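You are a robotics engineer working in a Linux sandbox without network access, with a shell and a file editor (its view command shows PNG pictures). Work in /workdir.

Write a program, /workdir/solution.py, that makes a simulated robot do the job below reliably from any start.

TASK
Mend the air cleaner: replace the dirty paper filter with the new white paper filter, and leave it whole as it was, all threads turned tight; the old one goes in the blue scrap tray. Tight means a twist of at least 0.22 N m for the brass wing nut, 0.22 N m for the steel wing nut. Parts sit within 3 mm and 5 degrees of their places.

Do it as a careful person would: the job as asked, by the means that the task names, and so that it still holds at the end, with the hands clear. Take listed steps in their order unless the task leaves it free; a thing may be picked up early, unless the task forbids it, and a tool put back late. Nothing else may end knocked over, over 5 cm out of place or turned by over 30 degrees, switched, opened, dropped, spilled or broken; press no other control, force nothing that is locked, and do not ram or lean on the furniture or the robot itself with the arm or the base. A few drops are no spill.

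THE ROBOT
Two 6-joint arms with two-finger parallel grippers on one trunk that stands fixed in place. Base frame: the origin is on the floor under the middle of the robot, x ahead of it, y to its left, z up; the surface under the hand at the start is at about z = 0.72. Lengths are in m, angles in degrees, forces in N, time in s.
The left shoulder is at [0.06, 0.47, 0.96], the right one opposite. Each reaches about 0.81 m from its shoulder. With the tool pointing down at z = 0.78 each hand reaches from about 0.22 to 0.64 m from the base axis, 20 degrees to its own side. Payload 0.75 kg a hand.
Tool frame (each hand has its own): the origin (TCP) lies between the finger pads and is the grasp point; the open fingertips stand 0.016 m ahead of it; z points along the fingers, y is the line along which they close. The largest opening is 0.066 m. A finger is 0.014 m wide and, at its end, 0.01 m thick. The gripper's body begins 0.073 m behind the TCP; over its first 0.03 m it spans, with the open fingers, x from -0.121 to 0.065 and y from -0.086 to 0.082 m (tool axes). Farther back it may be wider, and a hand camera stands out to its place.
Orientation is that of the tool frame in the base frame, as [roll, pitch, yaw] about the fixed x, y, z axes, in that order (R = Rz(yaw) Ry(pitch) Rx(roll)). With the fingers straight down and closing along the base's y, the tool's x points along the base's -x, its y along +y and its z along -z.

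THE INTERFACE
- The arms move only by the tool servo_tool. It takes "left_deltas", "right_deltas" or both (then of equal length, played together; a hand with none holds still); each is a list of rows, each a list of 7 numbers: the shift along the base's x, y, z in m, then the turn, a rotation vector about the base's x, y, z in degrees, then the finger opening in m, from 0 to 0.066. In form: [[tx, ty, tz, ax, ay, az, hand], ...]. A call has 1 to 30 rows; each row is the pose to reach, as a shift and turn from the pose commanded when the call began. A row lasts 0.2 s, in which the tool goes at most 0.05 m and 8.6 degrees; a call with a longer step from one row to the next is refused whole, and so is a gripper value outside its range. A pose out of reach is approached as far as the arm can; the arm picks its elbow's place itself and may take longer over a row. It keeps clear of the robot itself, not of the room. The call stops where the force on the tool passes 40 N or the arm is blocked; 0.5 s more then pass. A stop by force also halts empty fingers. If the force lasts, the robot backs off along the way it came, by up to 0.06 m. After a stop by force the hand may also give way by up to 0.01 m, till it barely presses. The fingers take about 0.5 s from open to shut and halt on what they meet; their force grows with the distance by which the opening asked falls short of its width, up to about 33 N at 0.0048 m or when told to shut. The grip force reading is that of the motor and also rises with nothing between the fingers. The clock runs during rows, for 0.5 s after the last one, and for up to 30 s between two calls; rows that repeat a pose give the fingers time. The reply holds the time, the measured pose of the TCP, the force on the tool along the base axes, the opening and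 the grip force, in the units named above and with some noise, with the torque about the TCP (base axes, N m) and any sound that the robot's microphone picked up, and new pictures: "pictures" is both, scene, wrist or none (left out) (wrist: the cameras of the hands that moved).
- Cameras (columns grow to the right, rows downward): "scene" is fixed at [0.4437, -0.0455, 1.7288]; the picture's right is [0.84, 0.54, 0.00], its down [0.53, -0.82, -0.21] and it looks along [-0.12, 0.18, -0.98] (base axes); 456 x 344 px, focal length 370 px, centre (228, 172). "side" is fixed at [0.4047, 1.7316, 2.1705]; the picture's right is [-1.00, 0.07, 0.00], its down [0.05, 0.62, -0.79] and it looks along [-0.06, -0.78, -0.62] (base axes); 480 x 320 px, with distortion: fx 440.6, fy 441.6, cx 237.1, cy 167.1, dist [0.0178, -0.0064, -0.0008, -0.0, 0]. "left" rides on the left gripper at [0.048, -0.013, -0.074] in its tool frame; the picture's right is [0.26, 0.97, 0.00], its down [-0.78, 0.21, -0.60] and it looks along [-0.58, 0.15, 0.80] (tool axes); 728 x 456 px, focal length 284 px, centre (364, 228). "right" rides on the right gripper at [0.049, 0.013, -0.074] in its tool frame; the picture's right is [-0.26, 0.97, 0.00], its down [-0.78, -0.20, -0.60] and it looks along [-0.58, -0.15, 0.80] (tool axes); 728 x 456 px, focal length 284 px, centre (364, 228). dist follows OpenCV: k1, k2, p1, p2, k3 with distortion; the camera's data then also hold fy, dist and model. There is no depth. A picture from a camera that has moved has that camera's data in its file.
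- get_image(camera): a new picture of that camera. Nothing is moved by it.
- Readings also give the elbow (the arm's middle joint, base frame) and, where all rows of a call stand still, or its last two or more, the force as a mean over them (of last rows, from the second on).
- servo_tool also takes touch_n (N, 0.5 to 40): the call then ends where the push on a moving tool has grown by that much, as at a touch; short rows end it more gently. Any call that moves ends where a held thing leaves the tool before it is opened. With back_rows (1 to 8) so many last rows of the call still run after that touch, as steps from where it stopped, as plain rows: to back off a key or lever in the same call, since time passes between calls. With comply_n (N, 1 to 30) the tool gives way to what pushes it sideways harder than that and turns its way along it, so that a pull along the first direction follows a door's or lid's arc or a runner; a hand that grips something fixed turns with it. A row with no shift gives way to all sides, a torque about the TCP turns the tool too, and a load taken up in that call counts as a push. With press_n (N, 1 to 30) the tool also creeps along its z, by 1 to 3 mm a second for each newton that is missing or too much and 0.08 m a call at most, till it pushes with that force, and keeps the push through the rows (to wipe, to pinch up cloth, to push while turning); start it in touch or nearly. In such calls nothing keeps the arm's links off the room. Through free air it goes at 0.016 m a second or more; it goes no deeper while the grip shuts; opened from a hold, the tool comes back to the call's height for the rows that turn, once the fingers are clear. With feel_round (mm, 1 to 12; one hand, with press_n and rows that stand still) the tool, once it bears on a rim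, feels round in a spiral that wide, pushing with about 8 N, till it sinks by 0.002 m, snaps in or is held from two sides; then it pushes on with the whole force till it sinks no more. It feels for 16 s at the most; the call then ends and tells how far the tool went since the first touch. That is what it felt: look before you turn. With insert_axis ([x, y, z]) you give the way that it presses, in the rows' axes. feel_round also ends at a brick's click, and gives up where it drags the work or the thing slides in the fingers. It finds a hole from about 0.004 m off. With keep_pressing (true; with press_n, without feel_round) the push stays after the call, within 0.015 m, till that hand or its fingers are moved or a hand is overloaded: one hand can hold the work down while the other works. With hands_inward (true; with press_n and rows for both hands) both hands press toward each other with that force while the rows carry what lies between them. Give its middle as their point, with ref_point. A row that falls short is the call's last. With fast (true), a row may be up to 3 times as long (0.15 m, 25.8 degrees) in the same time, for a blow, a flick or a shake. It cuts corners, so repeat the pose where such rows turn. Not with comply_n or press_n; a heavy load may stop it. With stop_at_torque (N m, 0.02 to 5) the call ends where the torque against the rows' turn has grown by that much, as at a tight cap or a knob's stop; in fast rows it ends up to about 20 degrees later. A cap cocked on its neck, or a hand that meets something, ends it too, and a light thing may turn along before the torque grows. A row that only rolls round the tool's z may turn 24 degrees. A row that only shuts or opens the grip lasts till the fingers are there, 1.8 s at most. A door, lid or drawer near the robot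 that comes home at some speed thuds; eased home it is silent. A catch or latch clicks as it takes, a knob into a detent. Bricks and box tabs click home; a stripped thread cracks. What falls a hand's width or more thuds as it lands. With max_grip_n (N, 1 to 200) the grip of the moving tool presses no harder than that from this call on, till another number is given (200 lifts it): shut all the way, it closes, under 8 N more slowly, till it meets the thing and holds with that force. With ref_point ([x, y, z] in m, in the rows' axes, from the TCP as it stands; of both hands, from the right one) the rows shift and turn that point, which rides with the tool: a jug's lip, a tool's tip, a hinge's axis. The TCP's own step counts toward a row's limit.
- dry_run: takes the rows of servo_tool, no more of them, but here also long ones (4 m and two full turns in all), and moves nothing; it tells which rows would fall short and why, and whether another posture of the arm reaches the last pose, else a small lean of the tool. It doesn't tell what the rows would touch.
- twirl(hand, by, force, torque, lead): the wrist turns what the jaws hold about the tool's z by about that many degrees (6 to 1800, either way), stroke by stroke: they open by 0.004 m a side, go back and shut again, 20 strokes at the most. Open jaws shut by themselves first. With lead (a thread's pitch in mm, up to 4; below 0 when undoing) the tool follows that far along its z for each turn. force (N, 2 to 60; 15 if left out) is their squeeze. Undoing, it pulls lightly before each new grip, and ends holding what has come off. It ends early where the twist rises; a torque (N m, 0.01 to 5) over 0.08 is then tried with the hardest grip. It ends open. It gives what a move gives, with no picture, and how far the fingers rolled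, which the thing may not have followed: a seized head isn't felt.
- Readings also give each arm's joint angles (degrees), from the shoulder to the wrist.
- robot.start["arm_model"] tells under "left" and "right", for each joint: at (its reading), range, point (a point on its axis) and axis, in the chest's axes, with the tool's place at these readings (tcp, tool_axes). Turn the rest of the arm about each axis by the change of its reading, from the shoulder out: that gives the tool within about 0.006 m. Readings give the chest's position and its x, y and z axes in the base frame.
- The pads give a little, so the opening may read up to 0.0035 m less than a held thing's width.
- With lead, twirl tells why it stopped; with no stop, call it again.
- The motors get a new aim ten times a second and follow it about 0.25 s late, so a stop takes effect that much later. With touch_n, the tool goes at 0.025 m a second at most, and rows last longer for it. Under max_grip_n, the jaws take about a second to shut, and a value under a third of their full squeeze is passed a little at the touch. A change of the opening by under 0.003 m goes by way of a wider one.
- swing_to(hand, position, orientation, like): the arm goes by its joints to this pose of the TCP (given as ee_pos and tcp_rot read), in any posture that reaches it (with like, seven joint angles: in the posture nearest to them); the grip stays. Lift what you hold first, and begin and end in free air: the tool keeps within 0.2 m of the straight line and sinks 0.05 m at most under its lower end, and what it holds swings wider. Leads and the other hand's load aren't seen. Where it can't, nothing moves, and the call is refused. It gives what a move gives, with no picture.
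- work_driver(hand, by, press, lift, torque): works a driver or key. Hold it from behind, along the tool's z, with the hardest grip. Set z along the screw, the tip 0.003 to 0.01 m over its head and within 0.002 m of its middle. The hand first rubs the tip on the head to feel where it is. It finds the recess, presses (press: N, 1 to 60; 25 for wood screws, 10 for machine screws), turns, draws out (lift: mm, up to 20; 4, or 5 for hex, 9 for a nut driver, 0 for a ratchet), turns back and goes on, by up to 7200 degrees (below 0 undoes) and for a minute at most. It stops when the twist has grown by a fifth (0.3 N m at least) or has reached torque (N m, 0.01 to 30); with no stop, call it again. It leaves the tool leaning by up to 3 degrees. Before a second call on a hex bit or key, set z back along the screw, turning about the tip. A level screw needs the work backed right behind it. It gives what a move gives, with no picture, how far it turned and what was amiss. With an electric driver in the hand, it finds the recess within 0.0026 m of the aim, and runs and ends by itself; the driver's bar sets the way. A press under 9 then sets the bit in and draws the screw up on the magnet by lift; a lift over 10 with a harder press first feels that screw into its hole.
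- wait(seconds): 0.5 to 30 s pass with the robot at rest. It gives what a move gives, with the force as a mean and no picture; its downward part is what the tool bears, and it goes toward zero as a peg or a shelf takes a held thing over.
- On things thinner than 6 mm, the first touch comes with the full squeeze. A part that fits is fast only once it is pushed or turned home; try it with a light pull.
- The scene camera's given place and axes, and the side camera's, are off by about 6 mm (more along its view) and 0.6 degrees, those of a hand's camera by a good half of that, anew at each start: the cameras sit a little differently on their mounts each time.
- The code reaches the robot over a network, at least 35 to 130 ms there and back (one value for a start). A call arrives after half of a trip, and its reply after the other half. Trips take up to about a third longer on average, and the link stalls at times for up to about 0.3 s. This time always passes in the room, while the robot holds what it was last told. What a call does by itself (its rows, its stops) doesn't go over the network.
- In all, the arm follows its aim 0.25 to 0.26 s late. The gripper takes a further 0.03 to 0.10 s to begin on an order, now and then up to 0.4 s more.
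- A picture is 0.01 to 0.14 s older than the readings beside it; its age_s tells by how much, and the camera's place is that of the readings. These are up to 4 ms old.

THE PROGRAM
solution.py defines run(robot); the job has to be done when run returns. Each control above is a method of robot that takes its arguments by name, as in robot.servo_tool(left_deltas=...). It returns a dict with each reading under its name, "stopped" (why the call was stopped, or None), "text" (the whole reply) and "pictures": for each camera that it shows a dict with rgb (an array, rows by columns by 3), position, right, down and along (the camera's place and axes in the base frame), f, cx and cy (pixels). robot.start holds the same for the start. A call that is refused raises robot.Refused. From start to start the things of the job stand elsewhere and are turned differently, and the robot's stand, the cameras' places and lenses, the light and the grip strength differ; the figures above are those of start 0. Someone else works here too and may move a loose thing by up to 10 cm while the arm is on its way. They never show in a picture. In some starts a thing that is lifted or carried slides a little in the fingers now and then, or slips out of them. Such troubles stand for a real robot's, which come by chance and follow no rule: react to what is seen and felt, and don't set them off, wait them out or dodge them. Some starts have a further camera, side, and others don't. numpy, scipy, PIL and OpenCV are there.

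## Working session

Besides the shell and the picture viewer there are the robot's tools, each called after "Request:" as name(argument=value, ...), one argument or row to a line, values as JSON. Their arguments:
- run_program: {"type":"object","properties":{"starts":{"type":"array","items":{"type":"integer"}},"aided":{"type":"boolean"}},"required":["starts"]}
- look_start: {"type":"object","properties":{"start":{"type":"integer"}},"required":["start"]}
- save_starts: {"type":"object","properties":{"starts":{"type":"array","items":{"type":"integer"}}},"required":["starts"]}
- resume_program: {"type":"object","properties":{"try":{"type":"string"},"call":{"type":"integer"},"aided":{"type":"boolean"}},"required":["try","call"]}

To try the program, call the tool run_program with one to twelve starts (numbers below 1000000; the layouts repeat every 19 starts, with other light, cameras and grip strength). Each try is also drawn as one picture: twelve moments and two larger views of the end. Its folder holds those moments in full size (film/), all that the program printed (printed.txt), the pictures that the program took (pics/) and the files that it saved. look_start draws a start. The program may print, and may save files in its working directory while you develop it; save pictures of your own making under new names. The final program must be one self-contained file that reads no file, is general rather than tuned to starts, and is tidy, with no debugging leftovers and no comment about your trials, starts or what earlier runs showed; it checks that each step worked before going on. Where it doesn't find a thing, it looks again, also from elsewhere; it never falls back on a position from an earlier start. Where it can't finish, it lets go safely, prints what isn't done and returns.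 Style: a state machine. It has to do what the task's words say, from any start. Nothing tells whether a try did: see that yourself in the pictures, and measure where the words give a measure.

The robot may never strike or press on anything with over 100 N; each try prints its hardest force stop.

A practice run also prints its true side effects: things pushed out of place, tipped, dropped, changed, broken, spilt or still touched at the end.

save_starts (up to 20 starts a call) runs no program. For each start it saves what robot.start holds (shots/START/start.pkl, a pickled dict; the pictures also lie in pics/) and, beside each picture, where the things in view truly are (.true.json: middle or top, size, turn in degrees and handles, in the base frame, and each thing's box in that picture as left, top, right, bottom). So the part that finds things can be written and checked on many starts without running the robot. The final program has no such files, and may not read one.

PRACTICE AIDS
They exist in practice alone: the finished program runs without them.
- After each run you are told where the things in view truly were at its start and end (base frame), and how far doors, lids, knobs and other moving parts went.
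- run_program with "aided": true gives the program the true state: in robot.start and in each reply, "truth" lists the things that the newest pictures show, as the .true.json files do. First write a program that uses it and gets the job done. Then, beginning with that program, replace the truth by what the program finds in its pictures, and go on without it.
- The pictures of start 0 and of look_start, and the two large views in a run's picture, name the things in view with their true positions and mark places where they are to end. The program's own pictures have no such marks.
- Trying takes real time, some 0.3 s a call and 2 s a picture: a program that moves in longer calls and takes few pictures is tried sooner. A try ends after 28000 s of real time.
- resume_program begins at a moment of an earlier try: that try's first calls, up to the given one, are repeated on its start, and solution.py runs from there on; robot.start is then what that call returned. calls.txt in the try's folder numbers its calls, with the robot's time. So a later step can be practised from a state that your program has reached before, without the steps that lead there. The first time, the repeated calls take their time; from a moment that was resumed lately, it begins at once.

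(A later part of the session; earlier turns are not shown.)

```bash
cd /workdir && cat src/c_fingers.py src/d_things.py src/g_eye.py
```

```text
# ---------------------------------------------------------------- the robot's own fingers

TIP_Z = 0.0163
TIP_NEAR_X, TIP_FAR_X = 0.0072, -0.0026


class Fingers:
    """The fingers' edges that a hand camera sees."""

    def __init__(self, opening):
        self.opening = opening

    def edges(self, eye):
        found = []
        for side in (-1, 1):
            near = np.array([TIP_NEAR_X, side * self.opening / 2, TIP_Z])
            far = np.array([TIP_FAR_X, side * self.opening / 2, TIP_Z])
            found.append(line(0.9 * near + 0.1 * far, 0.1 * near + 0.9 * far, 8))
            back = np.array([-0.361, side * 0.1, -1])
            found.append(line(far + back * 0.002, far + back * 0.04, 16))
            near, back = near + [0, side * 0.0021, 0], np.array([0.2045, side * 0.429, -1])
            found.append(line(near + back * 0.002, near + back * 0.028, 16))
        return found

    def hides(self, points, eye):
        return np.zeros(len(points), bool)


def finger_mask(view, tool, opening):
    """The pixels that the fingers cover, with a small margin."""
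    mask = np.zeros(view.blind.shape, np.uint8)
    for side in (-1, 1):
        corners = np.array([[TIP_NEAR_X, 0, TIP_Z], [TIP_FAR_X, 0, TIP_Z], [TIP_NEAR_X, 0.0021, TIP_Z],
                            [-0.0315, 0.008, -0.064], [0.012, 0, -0.02], [0.0146, 0.0176, -0.02],
                            [0.022, 0.004, -0.025], [0.024, 0.035, -0.032], [0.02, 0.06, -0.05],
                            [0.01, 0.0, -0.06], [0.0, 0.06, -0.06]])
        pixels = view.project(tool.at((corners + [0, opening / 2, 0]) * [1, side, 1]))
        for piece in (pixels[[0, 1, 2, 3, 4, 5, 9]], pixels[3:]):
            cv2.fillConvexPoly(mask, cv2.convexHull(np.clip(piece, -4000, 4000).astype(np.int32)), 1)
    return cv2.dilate(mask, np.ones((5, 5), np.uint8))


def find_fingers(view, tool, opening):
    """Where the fingers show in a hand camera's picture, as the pose of the tool; None if unclear."""
    shape = Shape(("fingers", Fingers(opening)))
    shifts, _ = best_shifts(view, shape, tool, sight_shifts(view, tool.at([0, 0, 0.012]), 0.012, 0.018, 0.0015),
                            blur=1.0)
    eye = tool.inverse().at(view.camera.pos)
    pose, support = fit(view, shape, tool.shifted(shifts[0]), eye, 0.005, 0.3)
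    return pose if support and support["all"] > 0.7 else None


# ---------------------------------------------------------------- the things of the job

BENCH_Z = 0.72
STUD_TOP = 0.181


def wooden(r, g, b):
    return (r > 110) & (r > 0.99 * g) & (r < 1.35 * g) & (r > 1.04 * b) & (g > 0.98 * b) & (g < 1.65 * b)


def grey(r, g, b):
    return np.maximum(r, b) < 1.35 * np.minimum(g, np.minimum(r, b)) + 8


def dark(r, g, b):
    return grey(r, g, b) & (g < 150)


def blue(r, g, b):
    return (b > 1.25 * r + 8) & (b > 1.1 * g)


def orange(r, g, b):
    return (r > 1.5 * g) & (r > 1.6 * b) & (r > 120)


def rusty(r, g, b):
    return (r > 1.18 * g) & (g < 1.3 * b) & (r < 2 * g)


def yellow(r, g, b):
    return (g > 1.4 * b) & (r < 1.5 * g)


@dataclass(eq=False)
class Thing:
    """What a thing looks like. Its origin is the middle of its underside."""
    name: str
    shape: Shape
    radius: float
    height: float
    rings: list  # the solids that look the same however it is turned
    paints: list  # (radius, height, colour, least share) of circles of known colour on or round it
    is_round: bool = True

    def painted(self, view, pose, shifts):
        """For each shift of the pose, whether the colours are right, and by how much."""
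        shares = np.array([view.share(pose.at(circle(radius, z, 16)[0]) + shifts[:, None], colour) - least
                           for radius, z, colour, least in self.paints])
        return shares.min(0) >= 0, shares.mean(0)


@dataclass(eq=False)
class Part(Thing):
    """A loose part of the cleaner. `seat` and `gate` are heights of its origin over the bench."""
    seat: float = 0.0  # where it belongs
    gate: float = 0.0  # where it first fits closely on its way down
    mouth: float = 0.0  # the height on the part of the opening that fits there
    play: float = 0.0  # how far off the middle that opening may be
    pad: float = 0.0  # the height on the part at which the finger pads take it
    width: float = 0.0
    opening: float = 0.066
    squeeze: float = 200.0
    pitch: float = 0.0
    travel: float = 0.0  # the length of thread between resting on the stud and tight


def oblong(x, y):
    return np.array([[1, 1], [-1, 1], [-1, -1], [1, -1]]) * [x, y]


def wing_nut(radius, height, bore):
    wing = Slab([(0.0074, 0.0026), (0.0148, 0.0052), (0.0187, 0.0121), (0.0167, 0.0174), (0.0094, 0.0168),
                 (0.0055, 0.009)], -0.0018, 0.0018)
    upright = turn([np.pi / 2, 0, 0])
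    return Shape(("boss", Tube(radius, 0, height, bore)), ("wings", wing, Pose(rot=upright)),
                 ("wings", wing, Pose(rot=about_z(180) @ upright)))


def paper_filter(name, colour):
    shape = Shape(("sole", Tube(0.029, 0, 0.004, shows="top foot")),
                  ("pleats", Tube(0.0213, 0.004, 0.058, shows="sides")),
                  ("cap", Tube(0.0227, 0.058, 0.06, 0.0046, "top bore")))
    return Part(name, shape, 0.029, 0.06, ["cap"], [(0.014, 0.06, colour, 0.6)],
                seat=0.066, gate=0.124, mouth=0.057, play=0.0024, pad=0.054, width=0.0445, squeeze=16)


BASE = Thing(
    "air cleaner", Shape(("plate", Slab(oblong(0.08, 0.06), 0, 0.0124)),
                         ("flange", Tube(0.0451, 0.062, 0.07, 0.0411, "top bore")),
                         ("floor", Tube(0.0445, 0.062, 0.066, shows="")),
                         ("spigot", Tube(0.011, 0.066, 0.074, shows="top foot")),
                         ("stud", Tube(0.0039, 0.074, 0.137, shows="sides")),
                         ("stud", Tube(0.0029, 0.137, 0.1798, shows="sides")),
                         ("tip", Tube(0.0019, 0.1798, STUD_TOP, shows="top"))),
    0.046, STUD_TOP, ["flange", "tip"], [(0.043, 0.07, grey, 0.5), (0.115, 0, wooden, 0.3)], is_round=False)
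TRAY = Thing(
    "scrap tray", Shape(("walls", Slab(oblong(0.064, 0.054), 0, 0.03))),
    0.075, 0.03, [], [(0.025, 0.015, blue, 0.8), (0.048, 0.02, blue, 0.7), (0.095, 0, wooden, 0.4)], is_round=False)
COVER = Part(
    "cover", Shape(("skirt", Tube(0.0398, 0, 0.076, shows="foot sides")),
                   ("lid", Tube(0.0367, 0.07, 0.087, shows="top")),
                   ("knob", Tube(0.0199, 0.0895, 0.1012, shows="top foot sides")),
                   ("hole", Tube(0.01, 0.1, 0.102, 0.0038, "bore"))),
    0.04, 0.102, ["lid", "knob"], [(0.029, 0.088, dark, 0.7)],
    seat=0.066, gate=0.096, mouth=0.085, play=0.0018, pad=0.1, width=0.0394)
SLEEVE = Part(
    "foam sleeve", Shape(("foam", Tube(0.0289, 0, 0.044, 0.0236, "top foot sides bore depth"))),
    0.029, 0.044, ["foam"], [(0.0263, 0.044, yellow, 0.6)],
    seat=0.07, gate=0.126, play=0.0009, pad=0.036, width=0.057, squeeze=14)
STEEL_NUT = Part(
    "steel wing nut", wing_nut(0.0071, 0.0086, 0.0033), 0.019, 0.018, ["boss"], [(0.0052, 0.0086, grey, 0.4)],
    is_round=False, seat=0.168, gate=STUD_TOP, play=0.0013, pad=0.0105, width=0.013, opening=0.046,
    pitch=0.001, travel=0.007)
BRASS_NUT = Part(
    "brass wing nut", wing_nut(0.0079, 0.0092, 0.0043), 0.019, 0.018, ["boss"], [(0.0061, 0.0092, yellow, 0.4)],
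    is_round=False, seat=0.126, gate=STUD_TOP, play=0.0022, pad=0.0105, width=0.0147, opening=0.046,
    pitch=0.00125, travel=0.0078)
OLD_FILTER = paper_filter("dirty filter", rusty)
NEW_FILTER = paper_filter("new filter", orange)


def best_yaw(view, shape, pose, shifts, parts=None, step=10):
    """The pose, shifted and turned about its own axis, in which a shape lies best on the picture's edges."""
    tries = []
    for yaw in np.arange(-90, 90, step):
        turned = pose @ Pose(rot=about_z(yaw))
        ranked, scores = best_shifts(view, shape, turned, shifts, parts)
        tries.append((scores[0], turned.shifted(ranked[0])))
    return max(tries, key=lambda entry: entry[0])[1]


def find_standing(view, thing, guess, reach, sink=0.003):
    """Looks for a thing that stands within reach of a guess, its height known to within `sink`.
    Returns its pose, or None."""
    top = np.array([0, 0, thing.height])
    step = 1.5 * np.linalg.norm(guess.at(top) - view.camera.pos) / view.focal[0]
    shifts = grid(span(reach, step), span(reach, step), [0]) @ guess.rot.T
    shifts = shifts[view.clear(view.project(guess.at(top) + shifts))]
    if len(shifts) == 0:
        return None
    right, scores = thing.painted(view, guess, shifts)
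    shifts, scores = shifts[right], 0.3 * scores[right]
    if thing.rings and len(shifts):
        points, along, _ = thing.shape.edges(UP, thing.rings)
        scores += agreement(view, guess.at(points) + shifts[:, None], along[None] @ guess.rot.T, 1.5)
    found = []
    while len(shifts) and len(found) < 6:
        pose = guess.shifted(shifts[np.argmax(scores)])
        others = np.linalg.norm(shifts - shifts[np.argmax(scores)], axis=1) > 0.6 * thing.radius
        shifts, scores = shifts[others], scores[others]
        near = sight_shifts(view, pose.at(top), (2 if thing.rings else 5) * step, 2 * sink, max(sink, 0.003))
        if thing.is_round:
            pose = pose.shifted(best_shifts(view, thing.shape, pose, near)[0][0])
        else:
            pose = best_yaw(view, thing.shape, pose, near)
        pose, support = fit(view, thing.shape, pose, top, (0.01, 0.01, sink), (1.2, 1.2, 8), reaches=(3, 3, 2, 2))
        found.append((support.get("all", 0) * thing.painted(view, pose, np.zeros((1, 3)))[0][0], pose))
        if found[-1][0] > 0.8:
            break
    support, pose = max(found, key=lambda entry: entry[0], default=(0, None))
    find_standing.last = [round(f[0], 2) for f in found]
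    return pose if support > 0.6 else None


class HandCamera:
    """A hand's camera. Its true place on the hand is measured from where the fingers show."""

    def __init__(self, arm):
        self.arm = arm
        view = View(arm.link.robot.start["pictures"][arm.side])
        self.given = self.mount = arm.pose.inverse() @ view.camera
        fingers = find_fingers(view, arm.pose, arm.read("width"))
        if fingers is not None:
            self.mount = fingers.inverse() @ view.camera

    def look(self):
        side = self.arm.side
        view = View(self.arm.link.call("get_image", camera=side)["pictures"][side])
        view.tool = view.camera @ self.given.inverse()
        view.camera = view.tool @ self.mount
        view.blind = finger_mask(view, view.tool, self.arm.read("width"))
        return view
```

```bash
cd /workdir && cat src/f_arm.py; cat chk1.py; cat devh.py; cat mk.sh last.sh; cat t/scr.py
```

```text
# ---------------------------------------------------------------- arms

JOINTS = [0, 1, 3, 4, 5, 6]
WIDE = 0.066
FINGERS_DOWN = np.diag([-1.0, 1.0, -1.0])


class Trouble(Exception):
    """A step did not do what it should."""


class Chain:
    """An arm's six joints, from the description in the start's readings."""

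    def __init__(self, start, side):
        model = start["arm_model"][side]
        chest = Pose(start["chest position"], Rotation.from_matrix(np.transpose(start["chest axes"])).as_matrix())
        self.rest = np.radians(model["at"])[JOINTS]
        self.limits = np.radians(model["range"])[JOINTS].T
        self.points = chest.at(model["point"])[JOINTS]
        self.axes = unit(np.array(model["axis"])[JOINTS] @ chest.rot.T)
        self.tool = chest @ Pose(model["tcp"], Rotation.from_matrix(np.transpose(model["tool_axes"])).as_matrix())
        self.shoulder = self.points[1]

    def forward(self, angles):
        """The tool's pose at these joint angles, and its motion for each joint's."""
        moved, axes, points = Pose(), [], []
        for axis, point, angle in zip(self.axes, self.points, angles - self.rest):
            axes.append(moved.rot @ axis)
            points.append(moved.at(point))
            moved = moved @ Pose().turned(turn(axis * angle), point)
        tool = moved @ self.tool
        return tool, np.vstack([np.cross(axes, tool.pos - points).T, np.transpose(axes)])

    def solve(self, goal, angles):
        """The joint angles near the given ones that reach a pose, or None."""
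        for _ in range(40):
            tool, motion = self.forward(angles)
            error = np.r_[goal.pos - tool.pos, turn_vector(goal.rot @ tool.rot.T)]
            if np.linalg.norm(error) < 2e-6:
                return angles
            step = np.linalg.solve(motion.T @ motion + 1e-6 * np.eye(6), motion.T @ error)
            angles = angles + step * min(1.0, 0.3 / np.abs(step).max())
        return None


class Arm:
    """One arm. Each joint trails its command by an amount that depends on the way it is going; `lag`
    holds that amount for both ways, is added to the commands, and is learnt from the readings."""

    def __init__(self, link, side):
        self.link, self.side = link, side
        self.chain = Chain(link.robot.start, side)
        self.lag = np.radians([[-0.12, -0.9, -1.2, -0.18, 0.0, -0.15], [0.12, 1.0, -0.4, 0.18, 0.4, 0.15]])
        self.way = np.ones(6, int)
        self.aim = self.pose
        self.opening = WIDE

    def read(self, name):
        return self.link.readings[f"{self.side}_{name}"]

    @property
    def pose(self):
        return Pose(self.read("ee_pos"), Rotation.from_euler("xyz", self.read("tcp_rot"), degrees=True).as_matrix())

    @property
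    def angles(self):
        rough = np.radians(self.read("joint angles"))[JOINTS]
        exact = self.chain.solve(self.pose, rough)
        return rough if exact is None else exact

    @property
    def aim_angles(self):
        angles = self.angles
        exact = self.chain.solve(self.aim, angles)
        return angles + self.lag.mean(0) if exact is None else exact

    def send(self, rows, **options):
        rows = [[float(value) for value in row] for row in rows]
        return self.link.call("servo_tool", **{f"{self.side}_deltas": rows, "pictures": "none", **options})

    def play(self, aims, hold=1, **options):
        """Commands these poses one after the other. Returns why the arm stopped early, or None."""
        steps, last = [], self.aim
        for aim in aims:
            size = max(np.linalg.norm(aim.pos - last.pos) / 0.047,
                       np.degrees(np.linalg.norm(turn_vector(aim.rot @ last.rot.T))) / 8.2)
            count = max(1, int(np.ceil(size)))
            steps += [between(last, aim, (i + 1) / count) for i in range(count)]
            last = aim
        steps += [last] * hold
        while steps:
            batch, steps = steps[:20 if len(steps) > 21 else 21], steps[20 if len(steps) > 21 else 21:]
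            first = self.aim
            reply = self.send([[*(aim.pos - first.pos), *np.degrees(turn_vector(aim.rot @ first.rot.T)), self.opening]
                               for aim in batch], **options)
            self.aim = batch[-1]
            if reply["stopped"]:
                reset = "now the measured one" in reply["stopped"]
                self.aim = self.pose if reset else nearest_on_path([first] + batch, self.pose)
                return reply["stopped"]
        return None

    def follow(self, joint_path, learn=True, **options):
        """Takes the joints along a list of angles."""
        before, command = self.angles, self.aim_angles
        last, aims, asked = before, [], np.zeros(6, bool)
        for angles in joint_path:
            going = np.abs(angles - last) > np.radians(0.02)
            self.way = np.where(going, angles > last, self.way).astype(int)
            last = np.where(going, angles, last)
            command = np.where(going, angles + self.lag[self.way, range(6)], command)
            asked |= going
            aims.append(self.chain.forward(command)[0])
        stopped = self.play(aims, **options)
        if learn and not stopped:
            change = asked * (command - self.angles - self.lag[self.way, range(6)])
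            self.lag[self.way, range(6)] += change
            if np.abs(last - before)[:3].max() > np.radians(4):
                self.lag[1 - self.way, range(6)] += change
            self.lag[1 - self.way, range(6)] = np.where(
                self.way, np.minimum(*self.lag), np.maximum(*self.lag))
        return stopped

    def joint_path(self, poses, step):
        """Joint angles along straight lines through the poses, the last joint going round the way it can."""
        path, last, angles = [], self.pose, self.angles
        for pose in poses:
            size = max(np.linalg.norm(pose.pos - last.pos) / step,
                       np.degrees(np.linalg.norm(turn_vector(pose.rot @ last.rot.T))) / min(7.5, step * 400))
            shares = np.linspace(0, 1, max(1, int(np.ceil(size))) + 1)[1:]
            piece = []
            for share in shares:
                angles = self.chain.solve(between(last, pose, share), angles)
                if angles is None:
                    raise Trouble(f"the {self.side} arm cannot reach {np.round(pose.pos, 3)}")
                piece.append(angles)
            piece = np.array(piece)
            piece[:, 5] += shares * (wrap(angles[5], 2 * np.pi) - angles[5])
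            path += list(piece)
            last, angles = pose, piece[-1]
        return path

    def move(self, *poses, step=0.035, **options):
        return self.follow(self.joint_path(poses, step), **options)

    def settle(self, goal, tolerance=0.0005, rounds=6):
        """Trims the tool onto a pose close by, as far as can be with the light joints at the wrist."""
        weight = np.r_[np.full(3, 1 / 0.0003), np.full(3, 1 / np.radians(0.5))]
        for _ in range(rounds):
            tool, angles = self.pose, self.angles
            error = np.r_[goal.pos - tool.pos, turn_vector(goal.rot @ tool.rot.T)]
            if np.linalg.norm(error[:3] * [1, 1, 0.6]) < tolerance and np.linalg.norm(error[3:]) < np.radians(1.0):
                return True
            motion = self.chain.forward(angles)[1] * weight[:, None]
            best = None
            for joints in ([3, 4, 5], [2, 3, 4, 5], [0, 3, 4, 5], [0, 2, 3, 4, 5], [1, 3, 4, 5], range(6)):
                step = np.zeros(6)
                step[list(joints)] = np.linalg.lstsq(motion[:, joints], error * weight, rcond=None)[0]
                cost = np.sum((error * weight - motion @ step) ** 2) + (step != 0) @ [1, 3, 1.5, 0, 0, 0]
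                if best is None or cost < best[0]:
                    best = cost, step
            if self.follow([angles + best[1]]):
                return False
        return False

    def swing(self, goal):
        """Goes to a pose in free air, which also makes the command known exactly."""
        rot = Rotation.from_matrix(goal.rot).as_euler("xyz", degrees=True)
        self.link.call("swing_to", hand=self.side, position=goal.pos.tolist(), orientation=rot.tolist(),
                       like=list(self.read("joint angles")))
        self.aim = goal

    def grip(self, opening, force=None, rows=2):
        self.opening = opening
        self.send([[0, 0, 0, 0, 0, 0, opening]] * rows, **({} if force is None else {"max_grip_n": force}))
        return self.read("width")

    def roll(self, degrees, pace=23.0, hold=1, **options):
        """Turns the last joint alone. Returns why it stopped early, or None."""
        count = int(np.ceil(abs(degrees) / pace))
        shares = np.minimum(np.arange(1, count + 1 + hold) / count, 1)
        axis = self.aim.axis
        stopped = self.send([[0, 0, 0, *(axis * degrees * share), self.opening] for share in shares],
                            **options)["stopped"]
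        if stopped:
            degrees = np.degrees(turn_vector(self.pose.rot @ self.aim.rot.T) @ axis)
        self.aim = self.aim.turned(turn(axis * np.radians(degrees)), self.aim.pos)
        return stopped


def between(a, b, share):
    return Pose(a.pos + (b.pos - a.pos) * share, turn(turn_vector(b.rot @ a.rot.T) * share) @ a.rot)


def nearest_on_path(path, tool):
    poses = [between(a, b, share) for a, b in zip(path, path[1:]) for share in np.linspace(0, 1, 21)]
    return min(poses, key=lambda pose: np.linalg.norm(pose.pos - tool.pos))


class Link:
    """The robot, with its newest readings."""

    def __init__(self, robot):
        self.robot = robot
        self.readings = dict(robot.start)

    def call(self, name, **arguments):
        try:
            reply = getattr(self.robot, name)(**arguments)
        except self.robot.Refused as refusal:
            raise Trouble(f"the robot refused {name}: {refusal}") from refusal
        self.readings.update(reply)
        return reply
from vdev import *
import time,sys
WH=Thing('w',BASE.shape+COVER.shape.placed(Pose([0,0,0.066]))+STEEL_NUT.shape.placed(Pose([0,0,0.168])),0.046,0.16,COVER.rings,[(0.029,0.154,dark,0.7),(0.115,0,wooden,0.3)],False)
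for i in list(range(19))+list(range(95,114)):
    v=View(start_dict(i)['pictures']['scene']); out=[]
    S=true_site(i%19)
    for th,nm in ((WH,'air cleaner base'),(TRAY,'blue scrap tray'),(NEW_FILTER,'white paper filter')):
        t0=time.time(); P=find_standing(v,th,Pose([0.45,0,0.72]),0.42); t=true_thing(i,nm) or true_thing(i%19,nm) or true_thing(95+i%19,nm)
        out.append(f"{th.name[:3]} {None if P is None else (np.round((P.pos[:2]-t['centre'][:2])*1000),round(wrap(P.yaw-t['yaw'],180)) if not th.is_round else '')} {find_standing.last} {time.time()-t0:.1f}s")
    print(i,' | '.join(out))


# ======== development harness
import pickle, time, os
np.set_printoptions(precision=4,suppress=True,linewidth=200)
LOG=[]
_call=Link.call
def _logged(self,name,**k):
    o=_call(self,name,**k); LOG.append((name,k,{a:b for a,b in o.items() if a!='pictures'})); return o
Link.call=_logged
def extra(o): return ' | '.join(l for l in o['text'].split('\n') if not l.startswith(('left_','right_','time_s','chest','left joints','right joints')))
def show(a,tag=''):
    print(BASE[0]+len(LOG),tag,a.read('ee_pos'),a.read('tcp_rot'),'F',a.read('contact_force'),'M',a.read('moment'),'w',a.read('width'),a.read('gripper_force'),'j7',a.read('joint angles')[6],extra(a.link.readings))
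def perr(P,G): return np.round((P.pos-G.pos)*1000,1),np.round(np.degrees(turn_vector(P.rot@G.rot.T)),1)
def savelog(): pickle.dump(LOG,open('log.pkl','wb'))
Link.__getstate__=lambda s:{'readings':{k:v for k,v in s.readings.items() if k!='pictures'}}
BASE=[0]
_G=globals()
class _P(pickle.Pickler):
    def persistent_id(s,o):
        if callable(o) and hasattr(o,'__name__') and _G.get(o.__name__) is o and getattr(o,'__module__','')==_G['__name__']: return o.__name__
class _U(pickle.Unpickler):
    def persistent_load(s,n): return _G[n]
def ckpt(name,obj):
    n=BASE[0]+len(LOG)
    with open(f'ck_{name}.pkl','wb') as f: _P(f).dump((n,obj))
    print('CHECKPOINT',name,n)
def restore(robot,run,name):
    import glob
    n,obj=_U(open(glob.glob(f'/workdir/runs/{run}*/ck_{name}.pkl')[0],'rb')).load(); BASE[0]=n
    L=obj['L'] if isinstance(obj,dict) else obj.link
    L.robot=robot; return obj
def truth(L,name):
    for t in L.readings.get('truth',[]):
        if name in t['name']: return t
def ptruth(L,*names):
    for n in names:
        t=truth(L,n)
        if t: print('     truth',t['name'],t.get('centre'),'yaw',t.get('yaw'),'tilt',t.get('tilt'),t.get('size'),t.get('foot_top_z'))
def cleaner0(eye):
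    g=dict(zp=0.012,rf=0.045,zf=0.07,rc=0.0374,rs=0.038,zc=0.1524,rk=0.0195)
    o=Outline(eye)
    c=np.array([[1,1],[-1,1],[-1,-1],[1,-1]])*[0.08,0.06]
    for a,b in zip(c,np.roll(c,-1,0)):
        out=unit(np.array([b[1]-a[1],a[0]-b[0]])); z=0 if (eye[:2]-a)@out>0 else g['zp']
        o.line('plate' if z else 'plate0',[*a,z],[*b,z],20)
    o.ring('flange',g['rf'],g['zf'],60)
    o.ring('top',g['rc'],g['zc'],70)
    o.flanks('side',g['rs'],0.085,0.14,10)
    o.ring('knob',g['rk'],0.168,40)
    o.ring('knobfoot',g['rk'],g['zc'],40,1)
    o.hide_behind(g['rf'],g['zf']-0.006,g['zf']); o.hide_behind(g['rc'],g['zf'],g['zc']); o.hide_behind(g['rk'],g['zc'],0.168)
    return o
def locate0(v,prior,shape=cleaner0):
    piv=np.array([0,0,0.16])
    S,sc=best_shifts(v,shape,prior,sight_shifts(v,prior.at(piv),0.02,0.02),['top','knob'])
    P,_=fit(v,shape,prior.shifted(S[0]),piv,0.01,0.01,parts=['top','knob'],reaches=(4,3))
    P=best_turn(v,shape,P,piv,7,['plate','plate0','flange','side'])
    return fit(v,shape,P,piv,0.01,4)
#!/bin/bash
# usage: mk.sh tail.py
cd /workdir; cat src/*.py devh.py "$@" > solution.py; python3 -m py_compile solution.py && echo built
#!/bin/bash
cd /workdir; d=$(ls -d runs/* | tail -1); echo $d; cut -c1-${1:-200} $d/printed.txt
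def relax(a,goal=None):
    q=a.angles if goal is None else a.chain.solve(goal,a.angles)
    a.play([a.chain.forward(q+a.lag.mean(0))[0]],hold=0)
def stroke(a,deg,shift=np.zeros(3),force=20,back=180,opening=0.046,**k):
    """open, go back, shut, turn; deg>0 loosens (j7 up)"""
    ax=-a.aim.axis; rows=[[0,0,0,0,0,0,opening]]; b=-np.sign(deg)*back
    n=int(np.ceil(abs(b)/23))
    rows+=[[0,0,0,*(ax*b*(i+1)/n),opening] for i in range(n)]
    rows+=[[*shift,*(ax*b),opening]]+[[*shift,*(ax*b),0.0]]
    n=int(np.ceil(abs(deg)/23))
    rows+=[[*shift,*(ax*(b+deg*(i+1)/n)),0.0] for i in range(n)]
    o=a.send(rows,max_grip_n=force,**k); a.opening=0.0
    a.aim=a.aim.turned(turn(ax*np.radians(b+deg)),a.aim.pos).shifted(shift)
    return o
def pull(a,d=0.004):
    p=a.pose; keep=a.aim
    a.move(p.shifted(UP*d),learn=False); rise=(a.pose.pos-p.pos)[2]
    return rise,keep
def fstroke(a,deg,shift=np.zeros(3),force=200,back=180,opening=0.046,nb=3,nf=4,hold=2,**k):
    ax=-a.aim.axis; rows=[[0,0,0,0,0,0,opening]]; b=-np.sign(deg)*back
    rows+=[[0,0,0,*(ax*b*(i+1)/nb),opening] for i in range(nb)]
    rows+=[[*shift,*(ax*b),opening]]*hold+[[*shift,*(ax*b),0.0]]
    rows+=[[*shift,*(ax*(b+deg*(i+1)/nf)),0.0] for i in range(nf)]
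    o=a.send(rows,max_grip_n=force,fast=True,**k); a.opening=0.0
    a.aim=a.aim.turned(turn(ax*np.radians(b+deg)),a.aim.pos).shifted(shift)
    return o
```

```bash
cd /workdir && cat vdev.py cal_s.py cal_n3.py show.py; ls runs; ls shots; ls t; cat kin.py | head -80
```

```text
import json,glob,pickle,re,os
from mont import *
from ov import gam
exec(open('/workdir/src/a_base.py').read()); exec(open('/workdir/src/b_view.py').read())
np.set_printoptions(precision=4,suppress=True,linewidth=170,legacy='1.25')
def loadpic(f):
    j=json.load(open(f[:-4]+'.json')); j['rgb']=cv2.imread(f)[:,:,::-1].copy(); return j
def startof(run): return int(re.search(r'start(\d+)',run).group(1))
def nominal_mount(h):
    Ms=[]
    for i in range(19):
        s=pickle.load(open(f'/workdir/shots/{i}/start.pkl','rb'))
        T=Pose(s[h+'_ee_pos'],Rotation.from_euler('xyz',s[h+'_tcp_rot'],degrees=True).as_matrix())
        Ms.append(T.inverse()@View(s['pictures'][h]).camera)
    return Pose(np.mean([m.pos for m in Ms],0),Rotation.from_matrix([m.rot for m in Ms]).mean().as_matrix()),Ms
def draw(view,items,box=None,sc=2,g=0.7):
    im=gam(view.rgb[:,:,::-1],g).copy()
    im[view.blind>0]=(im[view.blind>0]*0.75+np.array([50,0,0])).astype(np.uint8)
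    x0,y0,x1,y1=box or (0,0,im.shape[1],im.shape[0])
    im=cv2.resize(im[y0:y1,x0:x1],None,fx=sc,fy=sc,interpolation=cv2.INTER_CUBIC)
    for (shape,pose),col in zip(items,[(0,0,255),(0,255,0),(255,0,255),(255,255,0)]*3):
        P,_,_=trace(view,shape,pose)
        for u in view.project(P):
            if np.abs(u).max()<5000: cv2.circle(im,(int((u[0]-x0+.5)*sc*16-8),int((u[1]-y0+.5)*sc*16-8)),16,col,-1,cv2.LINE_AA,4)
    return im
def bundle(obs,g0,names,pivot,sd_t,sd_r,rounds=(3,2,2),gsd=0.01):
    """obs: dict(view,pose,prior,shape=f(g),parts). every obs has its own pose."""
    g=dict(g0); ng=len(names)
    for reach in rounds:
        A=np.zeros((ng,ng)); B=np.zeros(ng); keep=[]; st={}
        for o in obs:
            v=o['view']; P=o['pose']; eye=P.inverse().at(v.camera.pos); sh=o['shape'](g); pts,al,nm=sh.edges(eye,o.get('parts'))
            px,nr=picture_normals(v,P.at(pts),al@P.rot.T); k=np.where(~sh.hides(pts,eye)&v.clear(px))[0]
            off,cl=nearest_edges(v,px[k],nr[k],reach); W=P.at(pts[k])
            d=lambda m:((v.project(W+m)-px[k])*nr[k]).sum(1)*1e6
            G=[]
            for n in names:
                p2=o['shape']({**g,n:g[n]+1e-6}).edges(eye,o.get('parts'))[0]
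                G.append(d((p2-pts)[k]@P.rot.T) if p2.shape==pts.shape else 0*off)
            G=np.array(G).reshape(ng,len(k)).T
            J=np.column_stack([d(m*1e-6) for m in list(np.eye(3))+[np.cross(a,W-P.at(pivot)) for a in np.eye(3)]])
            w=cl/(1+(off/(0.5*reach))**2)**2
            sp=np.r_[np.broadcast_to(o.get('sd_t',sd_t),3),np.radians(np.broadcast_to(o.get('sd_r',sd_r),3))]
            stray=np.r_[P.at(pivot)-o['prior'].at(pivot),turn_vector(P.rot@o['prior'].rot.T)]
            H=np.linalg.inv((J.T*w)@J+np.diag(sp**-2.)); b=(J.T*w)@off-stray/sp**2; C=(J.T*w)@G
            A+=(G.T*w)@G-C.T@H@C; B+=(G.T*w)@off-C.T@H@b; keep.append((H,b,C))
            for n_,e,c in zip(nm[k],off,cl): st.setdefault(n_,[]).append(e if c>0.2 else np.nan)
            o['good']=np.mean((np.abs(off)<1)&(cl>0.2))
        A+=np.eye(ng)/gsd**2; x=np.linalg.solve(A,B)
        for n,dx in zip(names,x): g[n]+=dx
        for o,(H,b,C) in zip(obs,keep):
            d=H@(b-C@x); o['pose']=o['pose'].turned(turn(d[3:]),o['pose'].at(pivot)).shifted(d[:3])
    sd=np.sqrt(np.diag(np.linalg.inv(A)))*0.5
    print({n:(round(g[n]*1000,2),round(s*1000,2)) for n,s in zip(names,sd)})
    print({p:(len(e),round(float(np.mean(np.abs(e)<1)),2),round(float(np.nanmedian(np.abs(e))),2)) for p,e in st.items()})
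    print([round(o['good'],2) for o in obs])
    return g
_S={}
def start_dict(i):
    if i not in _S: _S[i]=pickle.load(open(f'/workdir/shots/{i}/start.pkl','rb'))
    return _S[i]
def tool_of(s,h): return Pose(s[h+'_ee_pos'],Rotation.from_euler('xyz',s[h+'_tcp_rot'],degrees=True).as_matrix())
def mount_of(s,h): return tool_of(s,h).inverse()@View(s['pictures'][h]).camera
exec(open('/workdir/src/c_fingers.py').read())
_M={}
def true_mount(i,h):
    if (i,h) not in _M:
        s=start_dict(i); v=View(s['pictures'][h]); T=tool_of(s,h)
        F=find_fingers(v,T,s[h+'_width']); _M[i,h]=(mount_of(s,h),F.inverse()@v.camera)
    return _M[i,h]
def hand_view(f,w=0.066):
    h='left' if f.endswith('left.png') else 'right'
    given,true=true_mount(startof(f),h); v=View(loadpic(f))
    v.tool=v.camera@given.inverse(); v.camera=v.tool@true; v.blind=finger_mask(v,v.tool,w); v.name=f
    return v
def true_thing(i,name):
    for f in glob.glob(f'/workdir/shots/{i}/pics/*.true.json'):
        for t in json.load(open(f))['things']:
            if t['name']==name: return t
def true_site(i):
    t=true_thing(i,'air cleaner base'); return Pose([*t['centre'][:2],0.72],about_z(t['yaw']))
exec(open('/workdir/src/d_things.py').read())
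from vdev import *
def at(x,y,z): return Pose([x,y,z])
def base(g):
    return Shape(('plate',Slab(np.array([[1,1],[-1,1],[-1,-1],[1,-1]])*[0.08,0.06],0,g['zp'])),
      ('flange',Tube(g['rf'],g['zfl'],g['zf'],g['bf'],'top bore')),('floor',Tube(g['rf']-0.0005,g['zfl'],0.066,0,'')),
      ('spigot',Tube(g['rsp'],0.066,g['zsp'],0,'top foot')),
      ('stud',Tube(g['r8'],0.066,g['z8'],0,'sides')),('stud',Tube(g['r6'],g['z8'],g['z6'],0,'sides')),('tip',Tube(g['rt'],g['z6'],g['zt'],0,'top')))
def filt(g):
    return Shape(('sole',Tube(g['rb'],0,g['hb'],0,'top foot')),('pleats',Tube(g['rp'],g['hb'],0.06-g['hc'],0,'sides')),('cap',Tube(g['rc'],0.06-g['hc'],0.06,g['bc'],'top foot bore')))
def sleeve(g): return Shape(('sleeve',Tube(g['rs'],0,0.044,g['bs'],'top foot sides bore')))
g=dict(zp=0.012,rf=0.045,zfl=0.062,zf=0.070,bf=0.042,rsp=0.010,zsp=0.072,r8=0.004,z8=0.137,r6=0.003,z6=0.180,rt=0.0023,zt=0.181,
  rb=0.029,hb=0.004,rp=0.0215,hc=0.0025,rc=0.0225,bc=0.005,rs=0.029,bs=0.0237,fx=0,fy=0,sx=0,sy=0,dz=0.0)
def stack(g): return base(g)+filt(g).placed(at(g['fx'],g['fy'],0.066))+sleeve(g).placed(at(g['sx'],g['sy'],0.070+g['dz']))
def locate(v,shape,prior,top,piv,rest):
    piv=np.array([0,0,piv])
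    S,sc=best_shifts(v,shape,prior,sight_shifts(v,prior.at(piv),0.02,0.02),top)
    P,_=fit(v,shape,prior.shifted(S[0]),piv,0.01,0.01,parts=top,reaches=(4,3))
    P=best_turn(v,shape,P,piv,7,rest)
    return fit(v,shape,P,piv,0.01,4)
if __name__=='__main__':
    obs=[]; prior=true_site(9)
    for f in ['019_start9/pics/148','019_start9/pics/150','019_start9/pics/154','021_start9/pics/160','021_start9/pics/162','021_start9/pics/165','021_start9/pics/167']:
        v=hand_view(f'runs/{f}_left.png'); P,sup=locate(v,stack(g),prior,['cap'],0.126,['plate','flange','stud','tip'])
        obs.append(dict(view=v,pose=P,prior=prior,shape=stack))
    for f in ['184','188','191','193']:
        v=hand_view(f'runs/023_start9/pics/{f}_left.png'); P,sup=locate(v,base(g),prior,['flange'],0.07,['plate','stud','tip'])
        obs.append(dict(view=v,pose=P,prior=prior,shape=base))
    g=bundle(obs,g,['sx','sy','fx','fy'],np.array([0,0,0.12]),0.02,5,rounds=(8,6,5,4))
    g=bundle(obs,g,'zp rf zf bf rsp zsp r8 r6 rt zt rb hc rc bc rs bs fx fy sx sy dz rp'.split(),np.array([0,0,0.12]),0.02,5,rounds=(4,3,3,2,2,2,1.5,1.5))
    cv2.imwrite('tmp/a.png',mont([draw(o['view'],[(o['shape'](g),o['pose'])],(200,0,540,400),1.5) for o in obs[1:3]+obs[5:7]+obs[9:]],3))
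from cal_n import *
import cal_n
g=pickle.load(open('tmp/g.pkl','rb')); g=pickle.load(open('tmp/g2.pkl','rb')); g.update(kf=0.089,cf=0.040,cm=0.076,cz=0.086,kz=0.1008,kh=0.102)
def cover(g):
    return Shape(('lid',Tube(g['cr'],0.07,g['cz'],0,'top')),('skirt',Tube(g['cf'],0,g['cm'],0,'foot sides')),('knob',Tube(g['kr'],g['kf'],g['kz'],0,'top foot sides')),('hole',Tube(0.01,0.1,g['kh'],g['kb'],'bore')))
def closed(g): return base(g)+cover(g).placed(at(g['cx'],g['cy'],0.066))
def whole(g): return closed(g)+nut(g,'s').placed(at(0,0,g['nz']))
obs=[]
for run in sorted(glob.glob('runs/007*')):
    i=startof(run); h='left' if i in(4,9) else 'right'
    for f in sorted(glob.glob(f'{run}/pics/*_{h}.png'))[1:11]:
        v=hand_view(f); P,sup=locate(v,whole(g),true_site(i),['lid','knob'],0.16,['plate','flange'])
        obs.append(dict(view=v,pose=P,prior=true_site(i),shape=whole))
n=len(obs)
for f,w,p,pos in (('017_start9/pics/079',0.046,'s',(0.533,0.298)),('017_start9/pics/081',0.066,'s',(0.533,0.298)),('019_start9/pics/146',0.066,'b',(0.544,0.382)),
    ('017_start9/pics/073',0.013,'s',None),('017_start9/pics/068',0.013,'s',None),('019_start9/pics/140',0.0147,'b',None),('019_start9/pics/138',0.0147,'b',None)):
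    v=hand_view(f'runs/{f}_left.png',w)
    if pos: P=Pose([*pos,0.72])
    else: P=v.tool@Pose([0,0,0.018],FINGERS_DOWN:=np.diag([-1.,1,-1])); v.blind[:]=0
    Q,sup=find_nut(v,nut(g,p),P)
    obs.append(dict(view=v,pose=Q,prior=Q,shape=lambda g,p=p:nut(g,p),sd_t=0.003,sd_r=2))
m=len(obs)
for f,w,pos in (('017_start9/pics/097',0.066,(0.455,0.475)),('023_start9/pics/199',0.066,(0.455,0.475)),('017_start9/pics/089',0.039,None),('017_start9/pics/092',0.039,None)):
    v=hand_view(f'runs/{f}_left.png',w)
    P=Pose([*pos,0.72]) if pos else v.tool@Pose([0,0,0.106],FINGERS_DOWN)
    Q,sup=locate(v,cover(g),P,['lid','knob'],0.09,['lid','knob','skirt','hole']); print(sup,(v.tool.inverse()@Q).pos)
    obs.append(dict(view=v,pose=Q,prior=Q,shape=cover,sd_t=0.003,sd_r=2))
g=bundle(obs,g,'kf kh cr cf cz kr kb kz nz sr sb sh br bb bh t x0 x1 z1 x2 z2 x3 z3 x4 z4 x5 z0 zp zt rt rf bf'.split(),np.array([0,0,0.01]),0.02,5,rounds=(3,3,3,2,2,2,2,1.5,1.5,1.5,1.5),gsd=0.001)
pickle.dump(g,open('tmp/g3.pkl','wb'))
def crop(o,z,r=65):
    c=o['view'].project(o['pose'].at([0,0,z])).astype(int); c=np.clip(c,r+2,[720-r,450-r]); return draw(o['view'],[(o['shape'](g),o['pose'])],(c[0]-r,c[1]-r,c[0]+r,c[1]+r),195/r)
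cv2.imwrite('tmp/a.png',mont([crop(o,0.07,150) for o in obs[m:]]+[crop(o,0.175) for o in obs[1:n:8]]+[crop(o,0.12,150) for o in obs[1:n:16]],4))

# roll views: where is the roll axis in the calibrated tool frame?
for r in range(4):
    O=obs[10*r:10*r+10]
    for o in O: 
        v=o['view']; T=o['pose'].inverse()@v.tool; E=o['prior']@T
        print(v.name[5:],v.tool.pos,round(v.tool.yaw),round(angle_between(v.tool.axis,-UP)),'true-read',np.round((E.pos-v.tool.pos)*1000,1),np.round(np.degrees(turn_vector(E.rot@v.tool.rot.T)),1))
import sys,glob
from mont import *
from ov import gam
run=sys.argv[1]; pat=sys.argv[2]; cols=int(sys.argv[3]); 
box=list(map(int,sys.argv[4].split(','))) if len(sys.argv)>4 else [0,0,728,456]
sc=float(sys.argv[5]) if len(sys.argv)>5 else 1
sl=sys.argv[6] if len(sys.argv)>6 else '1:'
d=glob.glob(f'runs/{run}*')[0]
fs=sorted(glob.glob(f'{d}/pics/*{pat}.png'))
fs=eval(f'fs[{sl}]') if ':' in sl else [fs[int(i)] for i in sl.split(',')]
ims=[cv2.resize(gam(cv2.imread(f),0.75)[box[1]:box[3],box[0]:box[2]],None,fx=sc,fy=sc,interpolation=cv2.INTER_CUBIC if sc>1 else cv2.INTER_AREA) for f in fs]
cv2.imwrite('tmp/a.png',mont(ims,cols,[f.split('/')[-1][:-4] for f in fs]))
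002_start0
003_start0
004_start4
005_start4
006_start4
007_start14
007_start17
007_start4
007_start9
008_start4
009_start4
010_start4
011_start9
012_start9
013_start9
014_start9
015_start9
016_start9
017_start9
018_start9
019_start9
020_start9
021_start9
022_start4
022_start5
022_start9
023_start9
0
1
10
100
101
102
103
104
105
106
107
108
109
11
110
111
112
113
12
13
14
15
16
17
18
2
3
4
5
6
7
8
9
95
96
97
98
99
scr.py
t1.py
t10.py
t2.py
t3.py
t4.py
t5.py
t6.py
t7.py
t8.py
t9.py
import numpy as np
from scipy.spatial.transform import Rotation as Rot
J6=[0,1,3,4,5,6]
def rv2m(v): return Rot.from_rotvec(v).as_matrix()
def m2rv(R): return Rot.from_matrix(R).as_rotvec()
class Kin:
    def __init__(s,start,h):
        m=start['arm_model'][h]
        s.at=np.radians(m['at'])[J6]
        s.pt=np.array(m['point'])[J6]+np.array(start['chest position'])
        s.ax=np.array(m['axis'])[J6]; s.ax/=np.linalg.norm(s.ax,axis=1)[:,None]
        s.tcp=np.array(m['tcp'])+np.array(start['chest position'])
        s.R=Rot.from_matrix(np.array(m['tool_axes']).T).as_matrix()
        s.rng=np.radians(m['range'])[J6]
    def fk(s,q):
        R=np.eye(3); t=np.zeros(3); A=[];P=[]
        for i in range(6):
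            A.append(R@s.ax[i]); P.append(R@s.pt[i]+t)
            Ri=rv2m(s.ax[i]*(q[i]-s.at[i]))
            t=R@(s.pt[i]-Ri@s.pt[i])+t; R=R@Ri
        p=R@s.tcp+t
        A=np.array(A);P=np.array(P)
        J=np.vstack([np.cross(A,p-P).T,A.T])
        return p,R@s.R,J
    def ik(s,p,R,q,n=50):
        q=np.array(q,float)
        for i in range(n):
            p0,R0,J=s.fk(q)
            e=np.r_[p-p0,m2rv(R@R0.T)]
            if np.linalg.norm(e)<1e-7: break
            dq=np.linalg.solve(J.T@J+1e-6*np.eye(6),J.T@e)
            q+=dq*min(1,0.3/np.abs(dq).max())
        return q,np.linalg.norm(e)
```

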